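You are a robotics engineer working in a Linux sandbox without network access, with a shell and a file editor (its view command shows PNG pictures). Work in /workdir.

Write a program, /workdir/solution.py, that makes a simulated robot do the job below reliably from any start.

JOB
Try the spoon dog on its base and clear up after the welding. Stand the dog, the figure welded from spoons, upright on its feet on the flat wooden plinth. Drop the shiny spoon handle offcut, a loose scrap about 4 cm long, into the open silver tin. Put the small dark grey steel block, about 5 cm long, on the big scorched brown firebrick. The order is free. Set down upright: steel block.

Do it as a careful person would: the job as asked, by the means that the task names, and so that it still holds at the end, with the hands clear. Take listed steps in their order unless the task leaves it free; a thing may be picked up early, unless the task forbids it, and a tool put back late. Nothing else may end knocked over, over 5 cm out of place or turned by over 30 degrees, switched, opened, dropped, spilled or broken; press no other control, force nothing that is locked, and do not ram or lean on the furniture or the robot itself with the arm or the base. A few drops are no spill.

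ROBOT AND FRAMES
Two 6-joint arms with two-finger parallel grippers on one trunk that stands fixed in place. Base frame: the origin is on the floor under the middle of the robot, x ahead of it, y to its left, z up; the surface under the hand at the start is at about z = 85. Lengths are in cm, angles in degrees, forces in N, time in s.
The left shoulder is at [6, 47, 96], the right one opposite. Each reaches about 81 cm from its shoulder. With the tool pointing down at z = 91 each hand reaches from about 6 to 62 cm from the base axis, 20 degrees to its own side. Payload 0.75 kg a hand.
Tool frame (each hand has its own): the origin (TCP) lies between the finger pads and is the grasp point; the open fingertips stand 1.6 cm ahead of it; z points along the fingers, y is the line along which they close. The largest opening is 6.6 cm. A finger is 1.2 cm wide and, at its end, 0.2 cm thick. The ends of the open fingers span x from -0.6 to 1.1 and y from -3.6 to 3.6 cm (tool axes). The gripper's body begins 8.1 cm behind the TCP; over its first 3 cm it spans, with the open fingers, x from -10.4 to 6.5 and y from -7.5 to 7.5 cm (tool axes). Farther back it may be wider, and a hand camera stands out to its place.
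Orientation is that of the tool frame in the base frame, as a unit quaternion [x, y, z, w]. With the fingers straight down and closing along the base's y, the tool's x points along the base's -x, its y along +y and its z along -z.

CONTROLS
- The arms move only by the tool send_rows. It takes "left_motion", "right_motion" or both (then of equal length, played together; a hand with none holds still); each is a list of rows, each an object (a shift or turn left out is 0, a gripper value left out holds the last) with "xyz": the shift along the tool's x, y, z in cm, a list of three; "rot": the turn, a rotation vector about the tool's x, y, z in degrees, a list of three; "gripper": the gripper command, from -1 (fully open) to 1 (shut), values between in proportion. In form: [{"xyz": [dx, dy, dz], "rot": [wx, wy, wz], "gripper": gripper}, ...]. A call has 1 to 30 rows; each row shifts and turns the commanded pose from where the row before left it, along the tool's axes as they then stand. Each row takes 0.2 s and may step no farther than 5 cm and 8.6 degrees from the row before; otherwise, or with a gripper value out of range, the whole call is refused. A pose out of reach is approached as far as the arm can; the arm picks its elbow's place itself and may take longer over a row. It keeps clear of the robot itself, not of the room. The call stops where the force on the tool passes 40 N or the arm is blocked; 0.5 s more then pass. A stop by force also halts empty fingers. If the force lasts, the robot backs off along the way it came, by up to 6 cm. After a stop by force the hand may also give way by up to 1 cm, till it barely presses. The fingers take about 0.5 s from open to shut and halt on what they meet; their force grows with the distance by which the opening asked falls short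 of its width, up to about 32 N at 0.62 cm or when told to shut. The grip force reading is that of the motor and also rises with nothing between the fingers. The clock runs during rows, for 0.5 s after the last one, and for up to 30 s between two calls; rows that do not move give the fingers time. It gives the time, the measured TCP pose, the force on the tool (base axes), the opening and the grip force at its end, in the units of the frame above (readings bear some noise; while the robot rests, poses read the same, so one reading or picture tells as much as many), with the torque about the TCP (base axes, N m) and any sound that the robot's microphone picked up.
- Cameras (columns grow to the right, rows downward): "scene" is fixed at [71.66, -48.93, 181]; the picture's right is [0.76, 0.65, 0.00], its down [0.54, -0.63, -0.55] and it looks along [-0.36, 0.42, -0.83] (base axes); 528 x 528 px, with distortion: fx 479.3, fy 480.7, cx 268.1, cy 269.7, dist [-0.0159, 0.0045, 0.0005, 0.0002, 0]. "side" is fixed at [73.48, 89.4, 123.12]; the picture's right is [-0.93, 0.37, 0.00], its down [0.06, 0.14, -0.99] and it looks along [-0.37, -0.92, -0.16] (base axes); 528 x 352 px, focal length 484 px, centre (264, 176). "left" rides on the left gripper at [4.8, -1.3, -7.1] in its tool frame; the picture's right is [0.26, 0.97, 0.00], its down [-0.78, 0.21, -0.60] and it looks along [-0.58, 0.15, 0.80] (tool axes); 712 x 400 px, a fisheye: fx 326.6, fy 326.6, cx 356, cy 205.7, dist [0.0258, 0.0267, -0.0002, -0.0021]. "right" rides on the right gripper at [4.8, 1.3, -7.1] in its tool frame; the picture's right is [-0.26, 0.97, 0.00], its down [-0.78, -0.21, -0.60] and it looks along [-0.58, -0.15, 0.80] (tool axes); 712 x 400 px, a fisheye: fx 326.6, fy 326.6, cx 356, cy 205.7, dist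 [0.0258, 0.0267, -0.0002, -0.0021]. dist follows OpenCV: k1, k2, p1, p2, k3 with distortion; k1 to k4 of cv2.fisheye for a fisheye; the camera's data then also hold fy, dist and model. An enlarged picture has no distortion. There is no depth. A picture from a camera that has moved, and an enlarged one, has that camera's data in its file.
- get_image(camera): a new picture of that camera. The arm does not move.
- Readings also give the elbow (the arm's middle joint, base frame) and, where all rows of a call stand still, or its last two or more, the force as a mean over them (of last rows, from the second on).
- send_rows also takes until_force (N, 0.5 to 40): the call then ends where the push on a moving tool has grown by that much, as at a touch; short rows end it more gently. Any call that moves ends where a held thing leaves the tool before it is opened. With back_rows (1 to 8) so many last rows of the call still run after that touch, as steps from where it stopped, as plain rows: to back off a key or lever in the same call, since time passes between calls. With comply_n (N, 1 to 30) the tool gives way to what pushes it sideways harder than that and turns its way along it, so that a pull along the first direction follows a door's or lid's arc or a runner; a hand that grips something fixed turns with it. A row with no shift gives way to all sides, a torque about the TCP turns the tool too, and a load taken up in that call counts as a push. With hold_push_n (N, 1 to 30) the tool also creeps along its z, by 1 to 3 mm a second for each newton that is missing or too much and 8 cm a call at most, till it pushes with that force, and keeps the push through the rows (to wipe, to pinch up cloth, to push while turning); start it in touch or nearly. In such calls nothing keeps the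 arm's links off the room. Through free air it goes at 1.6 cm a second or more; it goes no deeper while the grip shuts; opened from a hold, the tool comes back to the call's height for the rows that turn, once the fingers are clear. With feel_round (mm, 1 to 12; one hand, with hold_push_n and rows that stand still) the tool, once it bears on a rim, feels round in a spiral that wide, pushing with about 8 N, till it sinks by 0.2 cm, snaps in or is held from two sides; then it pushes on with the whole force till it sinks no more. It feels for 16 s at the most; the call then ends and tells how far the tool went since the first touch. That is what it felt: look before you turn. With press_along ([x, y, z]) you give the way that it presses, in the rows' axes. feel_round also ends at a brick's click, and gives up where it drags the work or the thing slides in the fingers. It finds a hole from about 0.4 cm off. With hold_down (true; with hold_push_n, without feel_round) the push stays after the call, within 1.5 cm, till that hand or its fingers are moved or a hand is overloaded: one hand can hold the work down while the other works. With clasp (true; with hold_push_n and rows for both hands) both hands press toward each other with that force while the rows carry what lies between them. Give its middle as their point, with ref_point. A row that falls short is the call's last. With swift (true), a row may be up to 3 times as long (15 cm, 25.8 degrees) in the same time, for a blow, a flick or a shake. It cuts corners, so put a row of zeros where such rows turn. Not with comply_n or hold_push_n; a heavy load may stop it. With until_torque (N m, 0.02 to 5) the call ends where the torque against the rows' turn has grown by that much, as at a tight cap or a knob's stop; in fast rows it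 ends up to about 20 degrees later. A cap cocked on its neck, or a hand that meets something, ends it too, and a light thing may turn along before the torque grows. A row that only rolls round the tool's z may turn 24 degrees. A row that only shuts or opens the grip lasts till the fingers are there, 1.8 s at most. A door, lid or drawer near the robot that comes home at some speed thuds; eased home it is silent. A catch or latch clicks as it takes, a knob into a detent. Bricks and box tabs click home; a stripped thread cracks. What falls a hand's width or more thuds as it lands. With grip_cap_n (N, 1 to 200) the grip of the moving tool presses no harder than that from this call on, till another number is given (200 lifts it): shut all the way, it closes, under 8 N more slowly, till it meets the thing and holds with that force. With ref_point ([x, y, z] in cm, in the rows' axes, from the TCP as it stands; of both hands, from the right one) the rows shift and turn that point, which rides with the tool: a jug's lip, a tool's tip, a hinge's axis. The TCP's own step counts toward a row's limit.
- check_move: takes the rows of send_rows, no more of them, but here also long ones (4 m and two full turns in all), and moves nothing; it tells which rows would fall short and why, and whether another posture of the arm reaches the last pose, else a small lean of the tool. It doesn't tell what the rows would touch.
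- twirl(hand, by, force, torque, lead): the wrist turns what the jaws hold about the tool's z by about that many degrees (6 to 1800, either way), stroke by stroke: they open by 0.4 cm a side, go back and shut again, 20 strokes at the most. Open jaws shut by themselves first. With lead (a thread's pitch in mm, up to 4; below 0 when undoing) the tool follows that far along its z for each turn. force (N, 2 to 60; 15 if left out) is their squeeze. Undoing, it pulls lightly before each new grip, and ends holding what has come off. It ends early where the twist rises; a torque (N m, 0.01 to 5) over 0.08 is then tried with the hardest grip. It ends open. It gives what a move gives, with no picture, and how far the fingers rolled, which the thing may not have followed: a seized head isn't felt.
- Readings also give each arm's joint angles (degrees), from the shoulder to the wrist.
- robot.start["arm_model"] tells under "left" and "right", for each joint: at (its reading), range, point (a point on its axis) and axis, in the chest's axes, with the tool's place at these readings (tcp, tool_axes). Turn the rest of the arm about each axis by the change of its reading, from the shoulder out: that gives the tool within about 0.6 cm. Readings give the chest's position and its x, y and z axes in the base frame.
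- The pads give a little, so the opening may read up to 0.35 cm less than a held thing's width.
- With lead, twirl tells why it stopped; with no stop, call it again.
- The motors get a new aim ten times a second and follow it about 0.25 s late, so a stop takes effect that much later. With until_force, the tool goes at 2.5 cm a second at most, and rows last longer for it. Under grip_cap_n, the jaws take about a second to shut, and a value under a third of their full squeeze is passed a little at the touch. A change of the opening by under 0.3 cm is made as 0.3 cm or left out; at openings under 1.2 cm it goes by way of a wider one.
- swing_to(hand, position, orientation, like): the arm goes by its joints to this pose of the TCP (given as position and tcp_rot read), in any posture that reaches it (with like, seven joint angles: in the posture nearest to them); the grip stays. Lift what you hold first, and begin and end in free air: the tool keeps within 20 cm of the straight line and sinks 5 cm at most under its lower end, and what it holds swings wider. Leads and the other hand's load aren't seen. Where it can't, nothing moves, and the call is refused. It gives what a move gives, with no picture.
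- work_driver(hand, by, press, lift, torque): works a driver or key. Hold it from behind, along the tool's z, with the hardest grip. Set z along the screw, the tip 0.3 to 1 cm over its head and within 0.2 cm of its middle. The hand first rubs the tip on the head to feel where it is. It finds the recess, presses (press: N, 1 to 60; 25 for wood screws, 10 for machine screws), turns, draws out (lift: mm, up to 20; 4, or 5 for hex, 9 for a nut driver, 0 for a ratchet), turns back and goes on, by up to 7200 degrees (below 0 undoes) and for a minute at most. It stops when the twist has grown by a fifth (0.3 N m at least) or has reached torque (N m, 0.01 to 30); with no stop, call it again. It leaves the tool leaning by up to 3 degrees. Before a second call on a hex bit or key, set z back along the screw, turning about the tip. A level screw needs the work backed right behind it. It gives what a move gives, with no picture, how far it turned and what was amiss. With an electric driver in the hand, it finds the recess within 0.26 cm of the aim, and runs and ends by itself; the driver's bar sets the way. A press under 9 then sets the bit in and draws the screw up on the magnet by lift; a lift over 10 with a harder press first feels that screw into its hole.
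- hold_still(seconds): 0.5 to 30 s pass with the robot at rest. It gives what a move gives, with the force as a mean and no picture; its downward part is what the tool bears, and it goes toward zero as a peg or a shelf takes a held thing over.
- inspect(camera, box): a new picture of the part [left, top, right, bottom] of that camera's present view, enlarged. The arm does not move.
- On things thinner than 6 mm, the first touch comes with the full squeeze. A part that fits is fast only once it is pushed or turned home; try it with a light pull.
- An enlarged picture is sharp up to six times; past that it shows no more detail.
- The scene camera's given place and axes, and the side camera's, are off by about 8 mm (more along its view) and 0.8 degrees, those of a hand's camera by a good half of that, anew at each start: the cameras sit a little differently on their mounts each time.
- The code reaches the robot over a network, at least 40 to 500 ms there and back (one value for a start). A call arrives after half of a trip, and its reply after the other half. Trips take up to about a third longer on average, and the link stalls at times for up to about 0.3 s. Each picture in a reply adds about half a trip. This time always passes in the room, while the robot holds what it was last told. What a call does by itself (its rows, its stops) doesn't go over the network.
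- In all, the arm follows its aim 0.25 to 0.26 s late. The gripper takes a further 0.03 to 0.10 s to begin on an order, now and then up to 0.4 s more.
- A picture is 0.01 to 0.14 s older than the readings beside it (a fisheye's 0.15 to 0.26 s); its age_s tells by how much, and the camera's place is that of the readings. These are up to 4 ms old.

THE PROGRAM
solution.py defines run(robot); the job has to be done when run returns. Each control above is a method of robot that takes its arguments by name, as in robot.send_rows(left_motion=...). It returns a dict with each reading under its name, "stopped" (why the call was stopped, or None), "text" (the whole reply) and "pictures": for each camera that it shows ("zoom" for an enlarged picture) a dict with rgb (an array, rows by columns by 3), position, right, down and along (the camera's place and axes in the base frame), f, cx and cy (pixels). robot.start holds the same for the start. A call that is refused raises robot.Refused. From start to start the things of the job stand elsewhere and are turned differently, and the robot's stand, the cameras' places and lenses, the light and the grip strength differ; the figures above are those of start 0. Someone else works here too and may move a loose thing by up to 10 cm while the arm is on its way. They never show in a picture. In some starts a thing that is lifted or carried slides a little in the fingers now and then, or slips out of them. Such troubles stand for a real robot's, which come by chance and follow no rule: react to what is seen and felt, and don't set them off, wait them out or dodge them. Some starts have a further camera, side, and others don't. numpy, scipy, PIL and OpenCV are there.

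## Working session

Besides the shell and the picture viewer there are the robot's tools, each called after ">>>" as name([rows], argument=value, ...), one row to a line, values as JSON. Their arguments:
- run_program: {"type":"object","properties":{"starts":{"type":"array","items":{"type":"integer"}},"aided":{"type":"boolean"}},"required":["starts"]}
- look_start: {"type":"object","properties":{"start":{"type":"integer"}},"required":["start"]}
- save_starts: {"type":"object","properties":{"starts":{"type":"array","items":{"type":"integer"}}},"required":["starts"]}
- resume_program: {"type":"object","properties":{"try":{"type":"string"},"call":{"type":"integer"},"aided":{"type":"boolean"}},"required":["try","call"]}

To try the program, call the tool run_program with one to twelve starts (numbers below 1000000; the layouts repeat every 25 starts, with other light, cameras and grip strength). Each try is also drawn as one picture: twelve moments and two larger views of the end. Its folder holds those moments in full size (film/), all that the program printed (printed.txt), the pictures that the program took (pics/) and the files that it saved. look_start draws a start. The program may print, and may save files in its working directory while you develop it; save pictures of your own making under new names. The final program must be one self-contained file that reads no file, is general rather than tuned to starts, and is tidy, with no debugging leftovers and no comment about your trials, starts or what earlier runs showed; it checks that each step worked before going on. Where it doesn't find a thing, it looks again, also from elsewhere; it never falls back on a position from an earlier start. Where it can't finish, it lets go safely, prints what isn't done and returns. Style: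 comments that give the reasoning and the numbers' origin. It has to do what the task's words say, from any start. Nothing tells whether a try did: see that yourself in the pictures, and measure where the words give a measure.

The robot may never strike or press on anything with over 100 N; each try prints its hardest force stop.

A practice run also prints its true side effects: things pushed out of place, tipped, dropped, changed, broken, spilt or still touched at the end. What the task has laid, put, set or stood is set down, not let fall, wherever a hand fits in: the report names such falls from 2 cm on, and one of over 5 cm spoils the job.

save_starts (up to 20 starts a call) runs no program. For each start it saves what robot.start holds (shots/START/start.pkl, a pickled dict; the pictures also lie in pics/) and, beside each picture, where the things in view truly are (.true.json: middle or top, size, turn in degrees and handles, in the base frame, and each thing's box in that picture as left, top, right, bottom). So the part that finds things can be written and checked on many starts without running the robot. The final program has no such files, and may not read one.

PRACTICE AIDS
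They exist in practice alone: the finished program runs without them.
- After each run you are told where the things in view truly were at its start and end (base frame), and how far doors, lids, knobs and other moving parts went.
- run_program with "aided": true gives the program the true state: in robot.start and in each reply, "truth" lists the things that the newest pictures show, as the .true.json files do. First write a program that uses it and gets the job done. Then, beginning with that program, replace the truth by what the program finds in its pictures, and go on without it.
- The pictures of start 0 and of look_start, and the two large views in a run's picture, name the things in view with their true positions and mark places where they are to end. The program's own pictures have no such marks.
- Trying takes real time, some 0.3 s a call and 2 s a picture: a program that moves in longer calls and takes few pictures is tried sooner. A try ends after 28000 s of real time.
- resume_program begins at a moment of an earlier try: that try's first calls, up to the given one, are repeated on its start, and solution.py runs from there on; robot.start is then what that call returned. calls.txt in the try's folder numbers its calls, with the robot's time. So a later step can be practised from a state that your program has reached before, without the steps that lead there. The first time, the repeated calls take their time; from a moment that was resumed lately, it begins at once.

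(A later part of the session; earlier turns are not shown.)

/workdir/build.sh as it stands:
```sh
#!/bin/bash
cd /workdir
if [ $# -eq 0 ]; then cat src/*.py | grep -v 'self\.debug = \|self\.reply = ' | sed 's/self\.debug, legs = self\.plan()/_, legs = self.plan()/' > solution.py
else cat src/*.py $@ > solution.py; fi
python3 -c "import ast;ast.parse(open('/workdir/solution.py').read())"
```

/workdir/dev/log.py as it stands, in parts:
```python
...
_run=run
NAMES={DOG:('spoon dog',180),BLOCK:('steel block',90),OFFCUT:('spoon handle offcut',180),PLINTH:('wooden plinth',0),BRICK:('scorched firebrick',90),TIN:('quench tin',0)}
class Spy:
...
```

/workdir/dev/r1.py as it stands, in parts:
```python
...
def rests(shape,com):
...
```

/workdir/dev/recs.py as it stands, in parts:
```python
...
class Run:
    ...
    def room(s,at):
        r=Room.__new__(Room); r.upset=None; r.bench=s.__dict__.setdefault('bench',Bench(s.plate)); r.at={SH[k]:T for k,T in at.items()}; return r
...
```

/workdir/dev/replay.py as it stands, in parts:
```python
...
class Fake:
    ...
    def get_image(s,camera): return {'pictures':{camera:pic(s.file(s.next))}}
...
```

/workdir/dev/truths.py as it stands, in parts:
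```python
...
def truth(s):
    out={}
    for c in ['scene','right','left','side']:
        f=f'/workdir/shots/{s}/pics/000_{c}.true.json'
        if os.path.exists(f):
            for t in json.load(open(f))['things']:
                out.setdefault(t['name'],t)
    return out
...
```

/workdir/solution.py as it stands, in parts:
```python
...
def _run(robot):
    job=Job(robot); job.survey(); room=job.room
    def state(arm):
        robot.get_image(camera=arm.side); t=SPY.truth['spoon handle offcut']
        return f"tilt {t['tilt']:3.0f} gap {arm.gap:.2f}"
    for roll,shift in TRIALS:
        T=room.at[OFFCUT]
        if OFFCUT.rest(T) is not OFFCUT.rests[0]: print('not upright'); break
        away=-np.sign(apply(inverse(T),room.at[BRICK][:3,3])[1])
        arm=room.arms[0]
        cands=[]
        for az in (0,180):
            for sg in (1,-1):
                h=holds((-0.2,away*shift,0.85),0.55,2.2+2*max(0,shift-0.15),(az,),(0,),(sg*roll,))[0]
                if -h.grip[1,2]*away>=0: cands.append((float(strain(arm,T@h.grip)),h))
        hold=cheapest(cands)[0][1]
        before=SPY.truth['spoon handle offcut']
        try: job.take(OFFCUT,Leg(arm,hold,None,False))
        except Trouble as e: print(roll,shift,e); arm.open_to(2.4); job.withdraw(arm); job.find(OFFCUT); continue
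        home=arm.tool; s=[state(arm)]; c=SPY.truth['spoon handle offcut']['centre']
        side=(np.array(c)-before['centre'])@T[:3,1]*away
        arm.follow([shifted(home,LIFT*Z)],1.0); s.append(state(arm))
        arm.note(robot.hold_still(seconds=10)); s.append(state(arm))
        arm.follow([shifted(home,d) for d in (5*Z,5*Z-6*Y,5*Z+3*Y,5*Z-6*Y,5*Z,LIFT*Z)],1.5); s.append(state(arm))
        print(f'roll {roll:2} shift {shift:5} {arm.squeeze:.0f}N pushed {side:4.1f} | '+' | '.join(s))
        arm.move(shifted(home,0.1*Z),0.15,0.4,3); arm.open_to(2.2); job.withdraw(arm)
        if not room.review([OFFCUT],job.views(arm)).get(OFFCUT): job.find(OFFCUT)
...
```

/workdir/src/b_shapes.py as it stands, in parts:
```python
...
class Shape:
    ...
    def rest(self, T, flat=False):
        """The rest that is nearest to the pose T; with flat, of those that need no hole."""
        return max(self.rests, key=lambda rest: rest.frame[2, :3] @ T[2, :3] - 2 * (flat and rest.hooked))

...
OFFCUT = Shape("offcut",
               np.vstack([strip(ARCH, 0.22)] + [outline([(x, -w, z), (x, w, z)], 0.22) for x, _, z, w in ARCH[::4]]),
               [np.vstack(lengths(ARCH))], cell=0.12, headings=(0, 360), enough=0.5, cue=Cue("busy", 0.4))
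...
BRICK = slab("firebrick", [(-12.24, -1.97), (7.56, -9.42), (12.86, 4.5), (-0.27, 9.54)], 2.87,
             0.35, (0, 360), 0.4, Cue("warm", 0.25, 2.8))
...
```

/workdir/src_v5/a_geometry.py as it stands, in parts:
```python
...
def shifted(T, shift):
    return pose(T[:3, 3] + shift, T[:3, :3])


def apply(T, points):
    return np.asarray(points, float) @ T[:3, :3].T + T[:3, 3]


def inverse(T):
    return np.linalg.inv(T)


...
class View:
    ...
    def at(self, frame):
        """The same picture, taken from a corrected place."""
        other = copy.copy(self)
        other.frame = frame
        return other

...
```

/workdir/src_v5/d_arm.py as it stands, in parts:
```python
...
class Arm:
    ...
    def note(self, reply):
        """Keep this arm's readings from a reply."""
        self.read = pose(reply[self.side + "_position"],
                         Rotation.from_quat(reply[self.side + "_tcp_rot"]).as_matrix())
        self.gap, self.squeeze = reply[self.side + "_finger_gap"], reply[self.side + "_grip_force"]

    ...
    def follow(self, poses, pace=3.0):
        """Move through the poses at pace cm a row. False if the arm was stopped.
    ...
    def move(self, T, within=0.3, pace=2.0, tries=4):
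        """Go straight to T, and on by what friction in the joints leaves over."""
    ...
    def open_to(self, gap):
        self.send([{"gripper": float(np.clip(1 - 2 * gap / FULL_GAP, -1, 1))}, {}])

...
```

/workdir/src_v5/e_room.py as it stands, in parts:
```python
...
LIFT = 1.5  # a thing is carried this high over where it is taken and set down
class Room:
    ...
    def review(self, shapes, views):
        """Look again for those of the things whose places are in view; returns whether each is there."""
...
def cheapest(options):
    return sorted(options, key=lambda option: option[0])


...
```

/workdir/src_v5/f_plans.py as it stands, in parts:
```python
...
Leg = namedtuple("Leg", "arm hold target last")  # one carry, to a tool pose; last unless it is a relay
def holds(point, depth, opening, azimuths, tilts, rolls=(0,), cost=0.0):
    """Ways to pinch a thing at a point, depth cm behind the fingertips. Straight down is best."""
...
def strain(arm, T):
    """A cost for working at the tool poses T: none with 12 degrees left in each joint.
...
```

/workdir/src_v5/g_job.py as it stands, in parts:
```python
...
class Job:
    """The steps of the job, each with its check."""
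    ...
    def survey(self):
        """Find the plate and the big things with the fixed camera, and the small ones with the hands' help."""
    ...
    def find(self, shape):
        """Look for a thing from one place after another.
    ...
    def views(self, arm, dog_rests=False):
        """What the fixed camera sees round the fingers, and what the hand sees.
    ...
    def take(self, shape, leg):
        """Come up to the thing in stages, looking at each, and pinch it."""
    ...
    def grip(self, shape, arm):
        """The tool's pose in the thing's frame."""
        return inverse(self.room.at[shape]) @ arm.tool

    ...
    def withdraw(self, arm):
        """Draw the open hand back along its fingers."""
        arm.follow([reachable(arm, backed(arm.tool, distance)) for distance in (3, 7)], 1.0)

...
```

```bash
cd /workdir && cat src/e_room.py
```

```text
# ---------------------------------------------------------------------- room


class Trouble(Exception):
    """A step did not work; the text says what was seen or felt."""


CUBE = np.array(list(product((0, 1), repeat=3)))
# The gripper's body as boxes in the tool frame: finger rail, wrist, motor and camera.
BOXES = np.array([(-3.5, -7.5, -11.5, 3.2, 7.5, -8.1), (-3.5, -3.5, -23.5, 3.5, 3.5, -8.1),
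                  (-10.5, -2.5, -14, -3, 2.5, -8.1), (3, -3, -10.5, 6.5, 3, -6.4)])
BODY = BOXES[:, None, :3] + CUBE * (BOXES[:, 3:] - BOXES[:, :3])[:, None]
FINGER_FACES = [ConvexHull(part).equations for part in finger_parts(0)[1::2]]
LINK_RADIUS = 4.5
TURRET, TURRET_TOP = 12.0, 106.0  # an arm's foot and turret are 11 cm round and end a little over the shoulder
CEILING = 140.0  # for the wrist; the bench lamp's head hangs at about 145
LIFT = 1.5  # a thing is carried this high over where it is taken and set down


class Room:
    """The arms, the bench and where the things were last seen."""

    def __init__(self, robot):
        self.robot = robot
        self.arms = [Arm(robot, side) for side in ("left", "right")]
        self.overview = View(robot.start["pictures"]["scene"])
        self.correction = np.eye(4)  # of the fixed camera's pose
        self.bench = None
        self.at = {}
        self.first = []  # the fixed camera's tiles before anything was touched
        self.upset = None  # a thing that was lost from sight or hand, and may lie any way up

    # ---- seeing

    def robot_parts(self):
        """Hands and links (7 cm thick) as convex parts, to be left out of the fixed camera's pictures."""
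        parts = []
        for arm in self.arms:
            tool = arm.tool
            parts += [apply(tool, part) for part in list(BODY) + finger_parts(arm.gap)]
            joints = forward(arm.foot, arm.posture(tool))[1][1:4]
            parts += [np.vstack([p + (2 * CUBE - 1) * 3.5 for p in pair]) for pair in zip(joints, joints[1:])]
        return parts

    def enlarged(self, box):
        view = View(self.robot.inspect(camera="scene", box=[int(b) for b in box])["pictures"]["zoom"])
        return view.at(self.correction @ view.frame).without(self.robot_parts(), margin=6)

    def tiles(self):
        """The bench within the arms' reach, through the fixed camera, about three times enlarged."""
        uv = self.overview.project(filled(rectangle(55, 110) + [50, 0], BENCH, 4))
        size = np.array(self.overview.open.shape[::-1])
        boxes = [np.r_[low, low + 0.36 * size] for low in 0.32 * size * np.indices((3, 3)).reshape(2, -1).T]
        return [self.enlarged(b) for b in boxes if ((uv > b[:2] + 10) & (uv < b[2:] - 10)).all(1).sum() > 3]

    def changes(self, tiles):
        """The parts of the tiles that look otherwise than at first. Grain makes under 4 %, a thing 30 %."""
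        views = [copy.copy(tile) for tile in tiles]
        for view, first in zip(views, self.first):
            sharp, soft = (cv2.GaussianBlur(view.tone - first.tone, (0, 0), width) for width in (1.5, 6))
            changed = np.linalg.norm(sharp - soft, axis=-1) > 0.12  # light and shadows change softly
            shown = cv2.erode(view.open * first.open, np.ones((13, 13)))
            view.open = view.open & cv2.dilate(changed * shown, np.ones((21, 21)))
        return views

    def close_up(self, point, radius):
        """The fixed camera's enlarged picture of what is round a point."""
        camera = self.overview.at(self.correction @ self.overview.frame)
        size = np.array(camera.open.shape[::-1])
        half = min(radius * camera.focal[0] / np.linalg.norm(point - camera.eye), size.min() / 2)
        middle = np.clip(camera.project(point), half, size - half)
        return self.enlarged(np.r_[middle - half, middle + half])

    def parts(self, shapes):
        return [apply(self.at[shape], part) for shape in shapes if shape in self.at for part in shape.parts]

    def top(self, shape):
        return apply(self.at[shape], shape.outermost)[:, 2].max()

    def floor(self, shape):
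        """The height of what a thing lies on."""
        levels = np.unique(self.ground(self.bench.grid[::20, ::20], shape))
        T = self.at[shape]
        return levels[np.abs(levels - (T @ inverse(shape.rest(T).frame))[2, 3]).argmin()]

    def ground(self, points, shape=None):
        """The height at which a shape would rest at these points."""
        z = self.bench.height(points)
        for slab in (PLINTH, BRICK):
            if slab in self.at and shape not in (PLINTH, BRICK, TIN):
                z = np.where(depth_in(self.parts([slab])[0], points) > 0, self.top(slab), z)
        return z

    def unhidden(self, views, shape, floor, near):
        """The views less what is tall enough, and near enough to the camera, to hide this thing."""
        taller = self.parts(other for other in self.at
                            if other is not shape and self.top(other) > floor + shape.height - 0.5)
        clear = []
        for view in views:
            far = np.inf if near is None else np.linalg.norm(near[:3, 3] - view.eye) + shape.radius
            sight = view.frame[:3, 2] if near is None else near[:3, 3] - view.eye
            clear.append(view.without(part for part in taller if ((part - view.eye) @ sight > 0).all()
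                                      and np.linalg.norm(part - view.eye, axis=1).min() < far))
        return clear

    def seek(self, shape, views, near=None, within=13.0, floors=None, among=()):
        """Find a shape in the views, near a pose or anywhere, and note it. True if it is there.

        With among, only places that one of these views shows come into question. There, and
        off the plate, what looked like the thing from the first counts against a place.
        """
        spots = self.bench.grid[5::10, 5::10].reshape(-1, 3)
        if near is not None:
            spots = spots[np.hypot(*(spots - near[:3, 3])[:, :2].T) < within]
        elif shape is not TIN:  # the others belong on the plate; beside it lie things much like the small ones
            spots = spots[depth_in(self.bench.corners, spots) > (0 if shape.small else -8)]
        spots = np.c_[spots[:, :2], self.ground(spots, shape)]
        last = shape.rests[0] if near is None else shape.rest(near)
        matches = []
        for floor in floors or np.unique(spots[:, 2]):
            here = spots[np.abs(spots[:, 2] - floor) < 0.3]
            for other in self.at:  # two things cannot stand in one place
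                if other not in (shape, DOG) and self.top(other) > floor + 0.5 > self.floor(other):
                    here = here[depth_in(self.parts([other])[0], here) < -0.25 * shape.radius]
            if among and len(here):
                here = here[np.any([view.shows(view.project(here + shape.height / 2 * Z))
                                    for view in self.unhidden(among, shape, floor, None)], 0)]
            clear = self.unhidden(views, shape, floor, near)
            for rest in shape.rests if shape is self.upset else [last]:
                frame, look, hooked = rest
                if hooked:  # a hole leaves it little play
                    guesses, spread = self.bench.hooks(here, rest), (0.2, 0.2, 0.05, 0.02, 0.02, 0.1)
                else:
                    count = 6 + len(here) // (30 if near is None else 60) if shape.small else 6
                    guesses = search(look, clear, floor, here, count) if len(here) else []
                    if near is not None and rest is last:
                        guesses += [T for T in [near @ inverse(frame)] if abs(T[2, 3] - floor) < 0.6]
                    # A fallen thing has several rests a few degrees apart.
                    spread = (1, 1, 0.03, 1e-3, 1e-3, 0.2) if look is shape else (1, 1, 0.1, 0.04, 0.04, 0.2)
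                for T in (settle(look, clear, guess, spread) for guess in guesses):
                    strayed = among or floor == BENCH and shape.small
                    stale = max(0, score(look, self.first, T) - 0.15) if strayed else 0
                    matches.append((score(look, clear, T) - stale, T @ frame))
        self.debug = sorted(matches, key=lambda match: -match[0])
        believed = []
        for value, T in matches:
            # It takes less to believe that a thing is where it was (bare plate scores under half
            # of enough), and of two matches that which is placed or turned as before is likelier.
            T = T if near is None else facing(shape, T, near)
            still = near is not None and not displaced(shape, near, T)
            alike = near is not None and shape is not self.upset and (shape is TIN or apart(near, T)[1] < 25)
            if value >= (0.55 if still else 1) * shape.enough:
                believed.append((value + 0.2 * (int(still) + alike) * shape.enough, T))
        if believed:
            T = max(believed, key=lambda match: match[0])[1]
            # Half hidden, a slab's outline can slide a centimetre onto the wrong edges for a gain of 0.06.
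            kept = near is not None and shape in (BRICK, PLINTH) and (
                score(shape, clear, near) > score(shape, clear, T) - 0.08)
            self.at[shape] = near if kept else T
        return bool(believed)

    def review(self, shapes, views):
        """Look again for those of the things whose places are in view; returns whether each is there."""
        seen = {}
        for shape in sorted(shapes, key=lambda shape: -shape.radius):  # the big ones hide the others
            T, floor = self.at[shape], self.floor(shape)
            # A level outline tells little where it is seen from under 25 degrees above.
            steep = [view for view in views
                     if shape is DOG or unit(view.eye - np.r_[T[:2, 3], self.top(shape)])[2] > 0.42]
            shown = [view.shows(view.project(apply(T, shape.edges[:, :3]))).mean()
                     for view in self.unhidden(steep, shape, floor, T)]
            if max(shown, default=0) > 0.3:
                seen[shape] = self.seek(shape, steep, T, floors=[floor])
        return seen

    def find_plate(self, views):
        """Find the plate, and by its known height and level correct the fixed camera."""
        best, change, plate = fit_plate(views)
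        # A camera that is far off may leave the fit halfway; from there a second one gets home.
        better, more, other = fit_plate([view.at(change @ view.frame) for view in views])
        self.debug = [(best, change, plate), (better, more @ change, other)]
        if better > best + 0.03:
            best, change, plate = better, more @ change, other
        if best < PLATE.enough:
            return None
        self.correction, self.bench = change @ self.correction, Bench(plate)
        self.first = [view.at(change @ view.frame) for view in views]
        return list(self.first)

    # ---- keeping clear

    def obstacles(self, but=None):
        """Points of what the robot must not touch, in three sets: the dog, the tin, and the rest."""
        # The earth clamp bites the plate's rear left corner, its lever rising away from it.
        # Beside the plate stand bent spoons up to 12 cm tall; before it, nothing over 5 cm.
        clamp = [(x, y, min(1.8 + 0.3 * (y - 26.6), 6)) for x in (-13.4, -11.6) for y in np.arange(26.6, 46, 1.0)]
        beside = [(x, side * y, 10.5) for x in range(-12, 20, 4) for y in range(40, 64, 4) for side in (-1, 1)]
        before = apply(self.bench.plate, [(x, y, 3) for x in range(20, 48, 4) for y in range(-52, 56, 4)])
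        for shape in {BLOCK, OFFCUT} & set(self.at):  # where one of these has fallen, it lies in the open
            before = before[np.linalg.norm(before - self.at[shape][:3, 3], axis=1) > 12]
        bodies = {shape: apply(T, shape.body) for shape, T in self.at.items() if shape is not but}
        dog, tin = (bodies.pop(shape, np.zeros((1, 3))) for shape in (DOG, TIN))
        return dog, tin, np.vstack([apply(self.bench.plate, clamp + beside), before, *bodies.values()])

    def clearance(self, arm, T, gap, point_sets):
        """The arm's least distance from each set of points; all but the fingers count 1 cm fatter."""
        elbow, wrist = forward(arm.foot, arm.posture(T))[1][2:4]
        least = []
        for points in point_sets:
            p = (points - T[:3, 3]) @ T[:3, :3]
            p = p[np.linalg.norm(p + 9 * Z, axis=1) < 22]
            out = np.maximum(BOXES[:, :3] - p[:, None], p[:, None] - BOXES[:, 3:])
            distances = [(np.linalg.norm(out.clip(0), axis=-1) + out.max(-1).clip(None, 0)).min(initial=9) - 1]
            p[:, 1] = np.abs(p[:, 1]) - gap / 2
            distances += [(p @ planes[:, :3].T + planes[:, 3]).max(1).min(initial=9) for planes in FINGER_FACES]
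            along = ((points - elbow) @ (wrist - elbow) / FOREARM ** 2).clip(0, 1)
            off_forearm = np.linalg.norm(points - elbow - along[:, None] * (wrist - elbow), axis=1).min()
            least.append(min(distances + [off_forearm - LINK_RADIUS - 1]))
        # With the last set count the plate, the lamp, and the arm's own turret.
        corners = np.vstack([apply(T, BODY).reshape(-1, 3), wrist - LINK_RADIUS * Z])
        least[-1] = min(least[-1], corners[:, 2].min() - PLATE_TOP - 1, CEILING - wrist[2],
                        off_turret(arm, corners).min())
        return np.array(least)

    def hazards(self, arm, T, gap, held, grip):
        """For many tool poses: the distances from the three sets of obstacles, and a load's risk."""
        wrist, q = T[:, :3, 3] - HAND * T[:, :3, 2], np.radians(arm.posture(T) + [0, SET_OFF, 0, 0, 0, 0]).T
        elbow = arm.foot + UPPER_ARM * np.c_[np.sin(q[1]) * np.cos(q[0]), np.sin(q[1]) * np.sin(q[0]), np.cos(q[1])]
        balls = hand_balls(gap)
        if held:  # a load may pass 1 cm closer than the hand, for it is carried slowly
            load = apply(inverse(grip), held.outermost)
            balls = np.vstack([np.c_[load, np.full(len(load), -1)], balls])
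        hand = balls[:, :3] @ T[:, :3, :3].transpose(0, 2, 1) + T[:, None, :3, 3]
        centres = np.hstack([hand, np.linspace(wrist, elbow, 8, axis=1)])
        radii = np.r_[balls[:, 3], np.full(8, LINK_RADIUS + 1)]
        dog, tin, low = (nearness(points, centres, r).min(1)
                         for points, r in zip(self.obstacles(held), (radii.clip(0), radii.clip(0), radii)))
        above = centres[..., 2] - self.ground(centres)
        # The turret does not move and is well known, so 3 cm less room will do there.
        turret = (off_turret(arm, hand) - balls[:, 3] + 3).min(1)
        low = np.minimum.reduce([low, (above - radii).min(1), CEILING - wrist[:, 2], turret])
        if not held:
            return (dog, tin, low), 0
        # What slips tumbles the farther the higher it falls, and must not go over the bench's edge.
        fall, inside = above[:, :len(load)].min(1), centres[:, :len(load), 0].mean(1) - self.bench.rear
        return (dog, tin, low), 0.4 * fall + 2 * (3 + 0.7 * fall - inside).clip(0)

    def route(self, arm, A, B, gap, held=None, grip=None):
        """The cost and the poses of the safest way from A to B; infinity and None if there is none.

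        The ways tried are a few spines, each bent sideways and up over a lattice. The soft arm
        strays by up to 2.5 cm, so it keeps about twice that from the dog and the tin where it can.
        Costs are in cm of free way: a cm that grazes the dog counts as 40, the tin 24, the rest 16.
        """
        if held:
            feet = apply(A @ inverse(grip), held.outermost)
            A = shifted(A, max(0, LIFT - (feet[:, 2] - self.ground(feet)).min()) * Z)
        found = [(np.inf, None)]
        for spine in spines(arm, A, B, level=held in (DOG, BLOCK)):
            nodes, ends = lattice(arm, spine)
            T = nodes.reshape(-1, 4, 4)
            usable = np.flatnonzero(arm.slack(T) > min(*arm.slack(T[ends]), 0) - 4)  # 4 of the 7 degrees to spare
            rooms, danger = self.hazards(arm, T[usable], gap, held, grip)
            away = np.linalg.norm(T[usable, None, :3, 3] - T[ends, :3, 3], axis=-1)
            for room, wanted, weight in zip(rooms, (6, 4.5, 3.2), (40, 24, 16)):
                # Near the two ends the way may be as tight as they are.
                least = np.minimum(1.5, (room[np.searchsorted(usable, ends)] - 0.5 + 0.2 * away).min(1))
                danger = danger + np.where(room < least, np.inf, weight * (1 - room / wanted).clip(0) ** 2)
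            risk = np.full(len(T), np.inf)
            risk[usable] = danger
            found.append(cheapest_path(arm, nodes, risk, ends))
        self.debug = [round(f[0]) if f[1] else None for f in found[1:]]
        return cheapest(found)[0]

    def travel(self, arm, B, held=None, grip=None):
        """Go to B by a clear way, with the other arm out of it; slowly with a load. False if stopped."""
        if B is not arm.home:
            self.park(other for other in self.arms if other is not arm)
        _, way = self.route(arm, arm.tool, B, arm.gap, held, grip)
        if way is None:
            raise Trouble(f"the {arm.side} arm has no clear way")
        return arm.follow(way, 1.5 if held else 3.0)

    def go(self, arm, B):
        """Take an empty hand to B; after a stop the way is planned anew."""
        if not any(self.travel(arm, B) for _ in range(2)):
            raise Trouble(f"the {arm.side} arm is stopped on its way")

    def park(self, arms):
        """Take the arms to their own sides, clear of the work and of the fixed camera's view."""
        for arm in arms:
            if apart(arm.tool, arm.home)[0] > 6:
                self.go(arm, arm.home)


def displaced(shape, A, B):
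    """Whether two places of a thing differ by more than its finding can be off."""
    return np.linalg.norm(apply(A, shape.middle) - apply(B, shape.middle)) > 1.2


def facing(shape, T, earlier):
    """T or, for a thing that looks the same either way, T turned end for end if that is likelier."""
    frame, _, hooked = shape.rest(T)
    both = [T] if shape in (DOG, BRICK) or hooked else [T, T @ inverse(frame) @ pose(axes=turn(Z, 180)) @ frame]
    if shape is BLOCK and lean(T) > 45 > lean(earlier):  # it has toppled, and so its top leads
        return max(both, key=lambda U: U[:3, 2] @ (apply(U, shape.middle) - earlier[:3, 3]))
    return max(both, key=lambda U: U[:3, 0] @ earlier[:3, 0])


def cheapest(options):
    return sorted(options, key=lambda option: option[0])


def off_turret(arm, points):
    return np.maximum(np.linalg.norm((points - arm.foot)[..., :2], axis=-1) - TURRET, points[..., 2] - TURRET_TOP)


def hand_balls(gap):
    """The hand as balls (x, y, z, radius) in the tool frame, about 1 cm fatter than it is."""
    balls = [(0.4 + 0.08 * z, side * (gap / 2 + 0.5 - 0.25 * z), z, 1.3 - 0.33 * z)
             for z in (1.2, 0, -1.5, -3.3, -5.8) for side in (-1, 1)]
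    for low, high in BOXES.reshape(-1, 2, 3):
        counts = np.ceil((high - low) / 3.9).astype(int)
        cell = (high - low) / counts
        balls += [(*(low + cell * np.add(index, 0.5)), np.linalg.norm(cell) / 2) for index in np.ndindex(*counts)]
    return np.array(balls)


def nearness(points, centres, radii):
    """The balls' distances from the nearest of the points, or 6 where that is more."""
    distances = np.full(centres.shape[:-1], np.inf)
    near = centres[..., 2] - radii < points[:, 2].max() + 6
    distances[near] = cKDTree(points).query(centres[near], distance_upper_bound=6 + radii.max())[0]
    return np.minimum(distances - radii, 6)


def spines(arm, A, B, level):
    """Plain ways from A to B in steps of 2.5 cm: straight, turning evenly, early or late; or by the joints."""
    distance, angle = apart(A, B)
    twist, (first, last) = twist_between(A, B), arm.posture(np.array([A, B]))
    for start, share in ((0, 1), (0, 0.5), (0.5, 0.5)) if angle > 30 else ((0, 1),):
        s = np.linspace(0, 1, 2 + int(max(distance / 2.5, angle / share / 9)))
        turned = ((s - start) / share).clip(0, 1)
        yield np.array([twisted(A, np.r_[a * twist[:3], b * twist[3:]]) for a, b in zip(s, turned)])
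    if not level and distance + angle > 20:
        count = 2 + int(max(distance / 2.5, np.abs(last - first).max() / 7))
        yield np.array([A] + [forward(arm.foot, q)[0] for q in np.linspace(first, last, count)[1:-1]] + [B])


def lattice(arm, spine):
    """The spine's poses at several offsets to its side and heights, and the indices of its ends."""
    (A, B), offsets = spine[[0, -1], :3, 3], np.arange(-15, 15.1, 2.5)
    heights = min(A[2], B[2]) + np.r_[0:6, 6:18:2, 18:40:3]  # finest low down, where loads are carried
    heights = np.sort(np.r_[heights[(heights < 124) & (np.abs(heights - max(A[2], B[2])) > 0.4)], max(A[2], B[2])])
    nodes = np.tile(spine[:, None, None], (1, len(offsets), len(heights), 1, 1))
    nodes[..., :3, 3] += offsets[:, None, None] * unit(np.cross(B - A, Z))
    nodes[..., 2, 3] = heights
    nodes = reachable(arm, nodes)
    ends = [(k, len(offsets) // 2, np.abs(heights - spine[k, 2, 3]).argmin()) for k in (0, len(spine) - 1)]
    for end in ends:
        nodes[end] = spine[end[0]]
    return nodes, np.ravel_multi_index(np.transpose(ends), nodes.shape[:3])


def cheapest_path(arm, nodes, risk, ends):
    """The cost and the poses of the way through a lattice on which length times risk is least."""
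    T = nodes.reshape(-1, 4, 4)
    q, index = arm.posture(T), np.pad(np.arange(len(T)).reshape(nodes.shape[:3]), 1, constant_values=-1)
    pairs = np.vstack([np.c_[index.ravel(), np.roll(index, step, (0, 1, 2)).ravel()]
                       for step in product((0, -1), (-1, 0, 1), (-1, 0, 1)) if any(step)])
    i, j = pairs[(pairs >= 0).all(1) & np.isfinite(risk[pairs]).all(1)].T
    turning = np.abs(q[i] - q[j]).max(1)
    length = np.hypot(np.linalg.norm(T[i, :3, 3] - T[j, :3, 3], axis=1), turning / 5) + 0.01
    calm = turning < 18  # or the wrist would have to spin
    graph = csr_matrix(((length * (1 + (risk[i] + risk[j]) / 2))[calm], (i[calm], j[calm])), (len(T), len(T)))
    costs, before = dijkstra(graph, indices=ends[0], return_predecessors=True)
    if np.isinf(costs[ends[1]]):
        return np.inf, None
    path = [ends[1]]
    while path[0] != ends[0]:
        path.insert(0, before[path[0]])
    way = T[path]
    way[1:-1, :3, 3] = (way[:-2, :3, 3] + 4 * way[1:-1, :3, 3] + way[2:, :3, 3]) / 6  # round the corners
    return costs[ends[1]], list(way)


def reachable(arm, T):
    """The tool pose (or poses) T, drawn level toward the shoulder till the 60.6 cm long arm is a little bent."""
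    wrist = T[..., :3, 3] - HAND * T[..., :3, 2] - arm.foot
    excess = np.linalg.norm(wrist[..., :2], axis=-1) - np.sqrt(np.maximum(59.5 ** 2 - wrist[..., 2] ** 2, 1))
    T = T.copy()
    T[..., :3, 3] -= np.maximum(excess, 0)[..., None] * unit(wrist * [1, 1, 0])
    return T
```

```bash
cd /workdir && cat > dev/exp15.py <<'EOF'


# ---- experiment: creep of the offcut's edge pinch
def _run(robot):
    job=Job(robot); job.survey(); room=job.room
    def state(arm):
        robot.get_image(camera=arm.side); t=SPY.truth['spoon handle offcut']
        return f"tilt {t['tilt']:3.0f} gap {arm.gap:.2f}"
    todo=list(TRIALS); fails=0
    while todo and fails<6:
        roll,shift=todo[0]
        T=room.at[OFFCUT]
        if OFFCUT.rest(T) is not OFFCUT.rests[0]: print('not upright'); break
        away=-np.sign(apply(inverse(T),room.at[BRICK][:3,3])[1])
        arm=room.arms[0]
        cands=[]
        for az in (0,180):
            for sg in (1,-1):
                h=holds((-0.2,away*shift,0.85),0.55,2.2+2*max(0,shift-0.15),(az,),(0,),(sg*roll,))[0]
                if -h.grip[1,2]*away>=0: cands.append((float(strain(arm,T@h.grip)),h))
        hold=cheapest(cands)[0][1]
        before=SPY.truth['spoon handle offcut']
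        try: job.take(OFFCUT,Leg(arm,hold,None,False))
        except Trouble as e:
            print(roll,shift,e); fails+=1; arm.open_to(2.4); job.withdraw(arm)
            if isinstance(e,Lost): job.find(e.shape)
            continue
        todo.pop(0)
        home=arm.tool; s=[state(arm)]; c=SPY.truth['spoon handle offcut']['centre']
        side=(np.array(c)-before['centre'])@T[:3,1]*away
        arm.follow([shifted(home,LIFT*Z)],1.0); s.append(state(arm))
        arm.note(robot.hold_still(seconds=10)); s.append(state(arm))
        arm.follow([shifted(home,d) for d in (5*Z,5*Z-6*Y,5*Z+3*Y,5*Z-6*Y,5*Z,LIFT*Z)],1.5); s.append(state(arm))
        print(f'PINCH roll {roll:2} shift {shift:5} {arm.squeeze:.0f}N pushed {side:4.1f} | '+' | '.join(s))
        arm.move(shifted(home,0.1*Z),0.15,0.4,3); arm.open_to(2.2); job.withdraw(arm)
        if not room.review([OFFCUT],job.views(arm)).get(OFFCUT): job.find(OFFCUT)
TRIALS=[(9,0),(9,.2),(12,.2),(6,.2),(12,0),(9,-.2),(9,.4),(15,.3),(15,0),(18,.3),(15,-.2)]
EOF
./build.sh dev/log.py dev/exp15.py; cat src/d_arm.py
```

```text
# ---------------------------------------------------------------------- arms
# Link lengths and the elbow's set-off are those of robot.start["arm_model"].

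UPPER_ARM, FOREARM, HAND, SET_OFF = 30.58, 30.0, 20.0, 11.23
FULL_GAP = 6.6
TOOL_AXES = np.column_stack([-Z, Y, X])  # the tool's axes in those of the last link
DOWN = np.column_stack([-X, Y, -Z])


def forward(shoulder, q):
    """Tool pose, and a point on and the axis of each joint, at the angles q (degrees)."""
    swing = turn(Z, q[0])
    elbow = shoulder + swing @ turn(Y, q[1] + SET_OFF) @ Z * UPPER_ARM
    fore = swing @ turn(Y, q[1] + q[2] - 90)
    wrist = elbow + fore[:, 0] * FOREARM
    rolled = fore @ turn(X, q[3])
    last = rolled @ turn(Y, q[4]) @ turn(X, q[5])
    points = np.array([shoulder, shoulder, elbow, wrist, wrist, wrist])
    axes = np.array([Z, swing[:, 1], swing[:, 1], fore[:, 0], rolled[:, 1], last[:, 0]])
    return pose(wrist + last[:, 0] * HAND, last @ TOOL_AXES), points, axes


def joint_angles(shoulder, T):
    """The elbow-up posture for a tool pose, or for many; out of reach, the arm is left straight."""
    d = T[..., :3, 3] - HAND * T[..., :3, 2] - shoulder
    span = np.linalg.norm(d, axis=-1)
    upper, fore = (np.arccos(np.clip((a * a + span * span - b * b) / (2 * a * span), -1, 1))
                   for a, b in ((UPPER_ARM, FOREARM), (FOREARM, UPPER_ARM)))
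    swing, lean = np.arctan2(d[..., 1], d[..., 0]), np.arccos(d[..., 2] / span)
    side = np.stack([-np.sin(swing), np.cos(swing), 0 * swing], -1)
    ahead = np.sin(lean + fore)[..., None] * np.cross(side, Z) + np.cos(lean + fore)[..., None] * Z
    M = np.stack([ahead, side, np.cross(ahead, side)], -2) @ T[..., :3, :3] @ TOOL_AXES.T
    q = [swing, lean - upper, upper + fore, np.arctan2(M[..., 1, 0], -M[..., 2, 0]),
         np.arccos(M[..., 0, 0].clip(-1, 1)), np.arctan2(M[..., 0, 1], M[..., 0, 2])]
    return np.degrees(np.stack(q, -1)) + [0, -SET_OFF, SET_OFF, 0, 0, 0]


def joint_twists(shoulder, q):
    """Columns: the tool's twist per radian of each joint."""
    T, points, axes = forward(shoulder, q)
    return np.hstack([np.cross(axes, T[:3, 3] - points), axes]).T


def pointing(azimuth, tilt):
    """Tool axes: fingers down, swung out toward the azimuth by tilt, closing level."""
    return turn(Z, azimuth) @ turn(Y, -tilt) @ DOWN


class Arm:
    """One arm, moved in the room's frame.

    The tool lies off its readings much as if each joint were read a few degrees wrong.
    Each hand picture that matches the bench measures that error; the offsets of the
    joints, and of the arm's foot in the room, are fitted to those measurements, with most
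    weight on the ones made in a like posture.
    """

    OFFSETS = np.r_[np.radians([1.5, 2, 2, 3, 3, 3]), 1.8, 1.8, 0.4]  # their likely size
    # The joints' ranges less 7 degrees or more. Under 32 degrees the elbow is nearly straight, and
    # under 15 the wrist's two rolls line up and would have to spin.
    LOWEST, HIGHEST = np.array([(-115, 115), (-70, 62), (32, 160), (-160, 160), (15, 119), (-166, 166)]).T
    # Degrees by which each joint stays behind its order, fitted to small moves to and fro and
    # cut by a tenth against overshoot. The shoulder's share, and its sag, grow per cm of reach.
    STICK = np.array([0.1, 0.23, 0.34, 0.12, 0.2, 0.15])
    STICK_MORE, SAG = np.outer([0.0145, 0.033], np.eye(6)[1])

    def __init__(self, robot, side):
        self.robot, self.side, self.sign = robot, side, 1 if side == "left" else -1
        self.shoulder = np.array([6.0, 47.0 * self.sign, 96.0])
        self.foot, self.bias = self.shoulder, np.zeros(6)  # the shoulder in the room's frame; the joints' offsets
        self.home = pose((24, 47 * self.sign, 114), DOWN)
        self.measured, self.located = [], False
        self.ways = np.zeros(6)  # the sense in which each joint last moved
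        self.note(robot.start)
        self.order, self.bearing = self.read, None  # bearing: where the tool would be if nothing held it up
        self.mount = self.find_mount(View(robot.start["pictures"][side]))

    def note(self, reply):
        """Keep this arm's readings from a reply."""
        self.read = pose(reply[self.side + "_position"],
                         Rotation.from_quat(reply[self.side + "_tcp_rot"]).as_matrix())
        self.gap, self.squeeze = reply[self.side + "_finger_gap"], reply[self.side + "_grip_force"]

    def find_mount(self, view):
        """The camera's pose in the tool frame. It sits up to 1 cm off; the fingers show how."""
        x, told = np.zeros(6), inverse(self.read) @ view.frame
        for reach, finest in ((1.0, 0.2), (0.4, 0.025)):
            x = fit_edges(lambda x: [(view.at(twisted(told, x)), finger_edges(self.gap))],
                          x, [0.4] * 3 + [0.008] * 3, reach, finest)
        return twisted(told, x)

    def error(self, read):
        """The twist from a read pose to the true one, its covariance, and the fitted offsets."""
        q = joint_angles(self.shoulder, read)
        H, b = np.diag(self.OFFSETS ** -2.0), np.zeros(9)
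        for then, A, twist, doubt in self.measured:
            # Play and sag: a fifth of a degree a joint on the spot, more in other postures.
            loose = np.radians(0.2 + 0.012 * np.linalg.norm(q - then)) * A[:, :6]
            weighted = np.linalg.solve(doubt + loose @ loose.T + 1e-3 * A[:, 6:] @ A[:, 6:].T, A).T
            H, b = H + weighted @ A, b + weighted @ twist
        A, offsets = self.slopes(q), np.linalg.solve(H, b)
        return A @ offsets, A @ np.linalg.solve(H, A.T), offsets

    def slopes(self, q):
        """The tool's twist for each of the nine offsets."""
        return np.hstack([joint_twists(self.shoulder, q), np.eye(6, 3)])

    @property
    def tool(self):
        """The tool's true pose, as far as it is known."""
        return twisted(self.read, self.error(self.read)[0])

    def reading_for(self, T):
        """What the arm reads when the tool truly has the pose T."""
        read = T
        for _ in range(3):
            read = twisted(T, -self.error(read)[0])
        return read

    def posture(self, T):
        return joint_angles(self.foot, T)

    def slack(self, T):
        """Degrees left to the nearest joint limit at the tool pose (or poses) T."""
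        q = self.posture(T) - self.bias
        return np.minimum(q - self.LOWEST, self.HIGHEST - q).min(-1)

    def send(self, rows):
        """Play the rows. Two still rows at the end let the arm, 0.25 s late, come to rest."""
        rows = rows + [{}, {}]
        for first in range(0, len(rows), 30):
            reply = self.robot.send_rows(**{self.side + "_motion": rows[first:first + 30]})
            self.note(reply)
            self.reply = reply
            if reply["stopped"] or "out of reach" in reply["text"]:
                return False
        return True

    def aim(self, q):
        """The pose to order so that the joints, moving their present ways, stop at the angles q."""
        reach = np.hypot(*(forward(self.shoulder, q)[1][3] - self.shoulder)[:2])
        return forward(self.shoulder, q + self.ways * (self.STICK + reach * self.STICK_MORE) - reach * self.SAG)[0]

    def steps(self, order):
        """The rows that take the ordered pose on to a new one, within a row's 5 cm and 8.6 degrees."""
        rows = []
        for step in line(self.order, order, 4.9, 8.4):
            twist, self.order = twist_between(np.eye(4), inverse(self.order) @ step), step
            rows.append({"xyz": twist[:3].tolist(), "rot": np.degrees(twist[3:]).tolist()})
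        return rows

    def follow(self, poses, pace=3.0):
        """Move through the poses at pace cm a row. False if the arm was stopped.

        Rows are steps of the ordered pose. In free air that is ahead of the tool by what the
        joints stick and sag; while the tool bears on something it has to be remembered.
        """
        read, rows = self.bearing if self.bearing is not None else self.read, []
        q = joint_angles(self.shoulder, read)
        self.order, self.bearing = self.aim(q), None
        for T in poses:
            for read in line(read, self.reading_for(T), pace, min(7.0, 2.5 * pace)):
                q, before = joint_angles(self.shoulder, read).clip(self.LOWEST - 6, self.HIGHEST + 6), q
                self.ways = np.clip(self.ways + (q - before) / 0.04, -1, 1)
                rows += self.steps(self.aim(q))
        return self.send(rows)

    def move(self, T, within=0.3, pace=2.0, tries=4):
        """Go straight to T, and on by what friction in the joints leaves over."""
        for _ in range(tries):
            if not self.follow([T], pace):
                return False
            distance, angle = apart(self.tool, T)
            if distance < within and angle < 8 * within:
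                break
        return True

    def press(self, T, force):
        """Go to T, and sink on from there until the tool bears on something with that force.

        Friction swamps the force readings, but the soft joints are a spring: 14 N a cm at
        45 cm from the shoulder, stiffer nearer in. So the force shows as staying behind.
        """
        depth = max(0.3, force / 14 * (np.hypot(*(T[:3, 3] - self.foot)[:2]) / 45) ** 2)
        for _ in range(3):
            self.follow([shifted(T, -depth * Z)], 0.15)
            self.bearing = self.reading_for(shifted(T, -depth * Z))
            short = self.tool[2, 3] - T[2, 3]
            if short > -0.25 * depth:
                break
            T = shifted(T, short * Z)

    def relax(self):
        """Stop pressing: order the pose that the tool has. Friction then keeps the joints still."""
        self.ways, self.bearing = np.zeros(6), None
        self.send(self.steps(self.aim(joint_angles(self.shoulder, self.read))))

    def open_to(self, gap):
        self.send([{"gripper": float(np.clip(1 - 2 * gap / FULL_GAP, -1, 1))}, {}])

    def shut(self):
        """Shut in one go, for orders in small steps leave the grip slack. False if a stop halted the fingers."""
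        return self.send([{"gripper": 1}, {}])

    @property
    def holding(self):
        """Empty fingers shut to 0; the thinnest thing, the dog's back, leaves 0.2 cm."""
        return self.gap > 0.1 and self.squeeze > 8

    def look(self, bench):
        """A hand picture, placed in the room."""
        view = View(self.robot.get_image(camera=self.side)["pictures"][self.side]).at(self.mount)
        view = view.without(finger_parts(self.gap), margin=5)
        rows, columns = np.indices(view.open.shape)
        view.open[np.hypot(columns - view.centre[0], rows - view.centre[1]) > 365] = 0  # the lens's dark corners
        return self.place(view, bench.locate)

    def place(self, view, locate):
        """Put a hand picture where locate finds that it was taken, and learn the arm's error from that."""
        twist, doubt, _ = self.error(self.read)
        tool = twisted(self.read, twist)
        found = locate(view, self.mount, tool, doubt + np.diag([0.4] * 3 + [0.02] * 3) ** 2)  # plus play
        self.located = found is not None
        self.debug = tool, found
        if found:
            tool, doubt = found
            q = joint_angles(self.shoulder, self.read)
            self.measured.append((q, self.slopes(q), twist_between(self.read, tool), doubt))
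            offsets = self.error(self.read)[2]
            self.foot, self.bias = self.shoulder + offsets[6:], np.degrees(offsets[:6])
        return view.at(tool @ self.mount)
```

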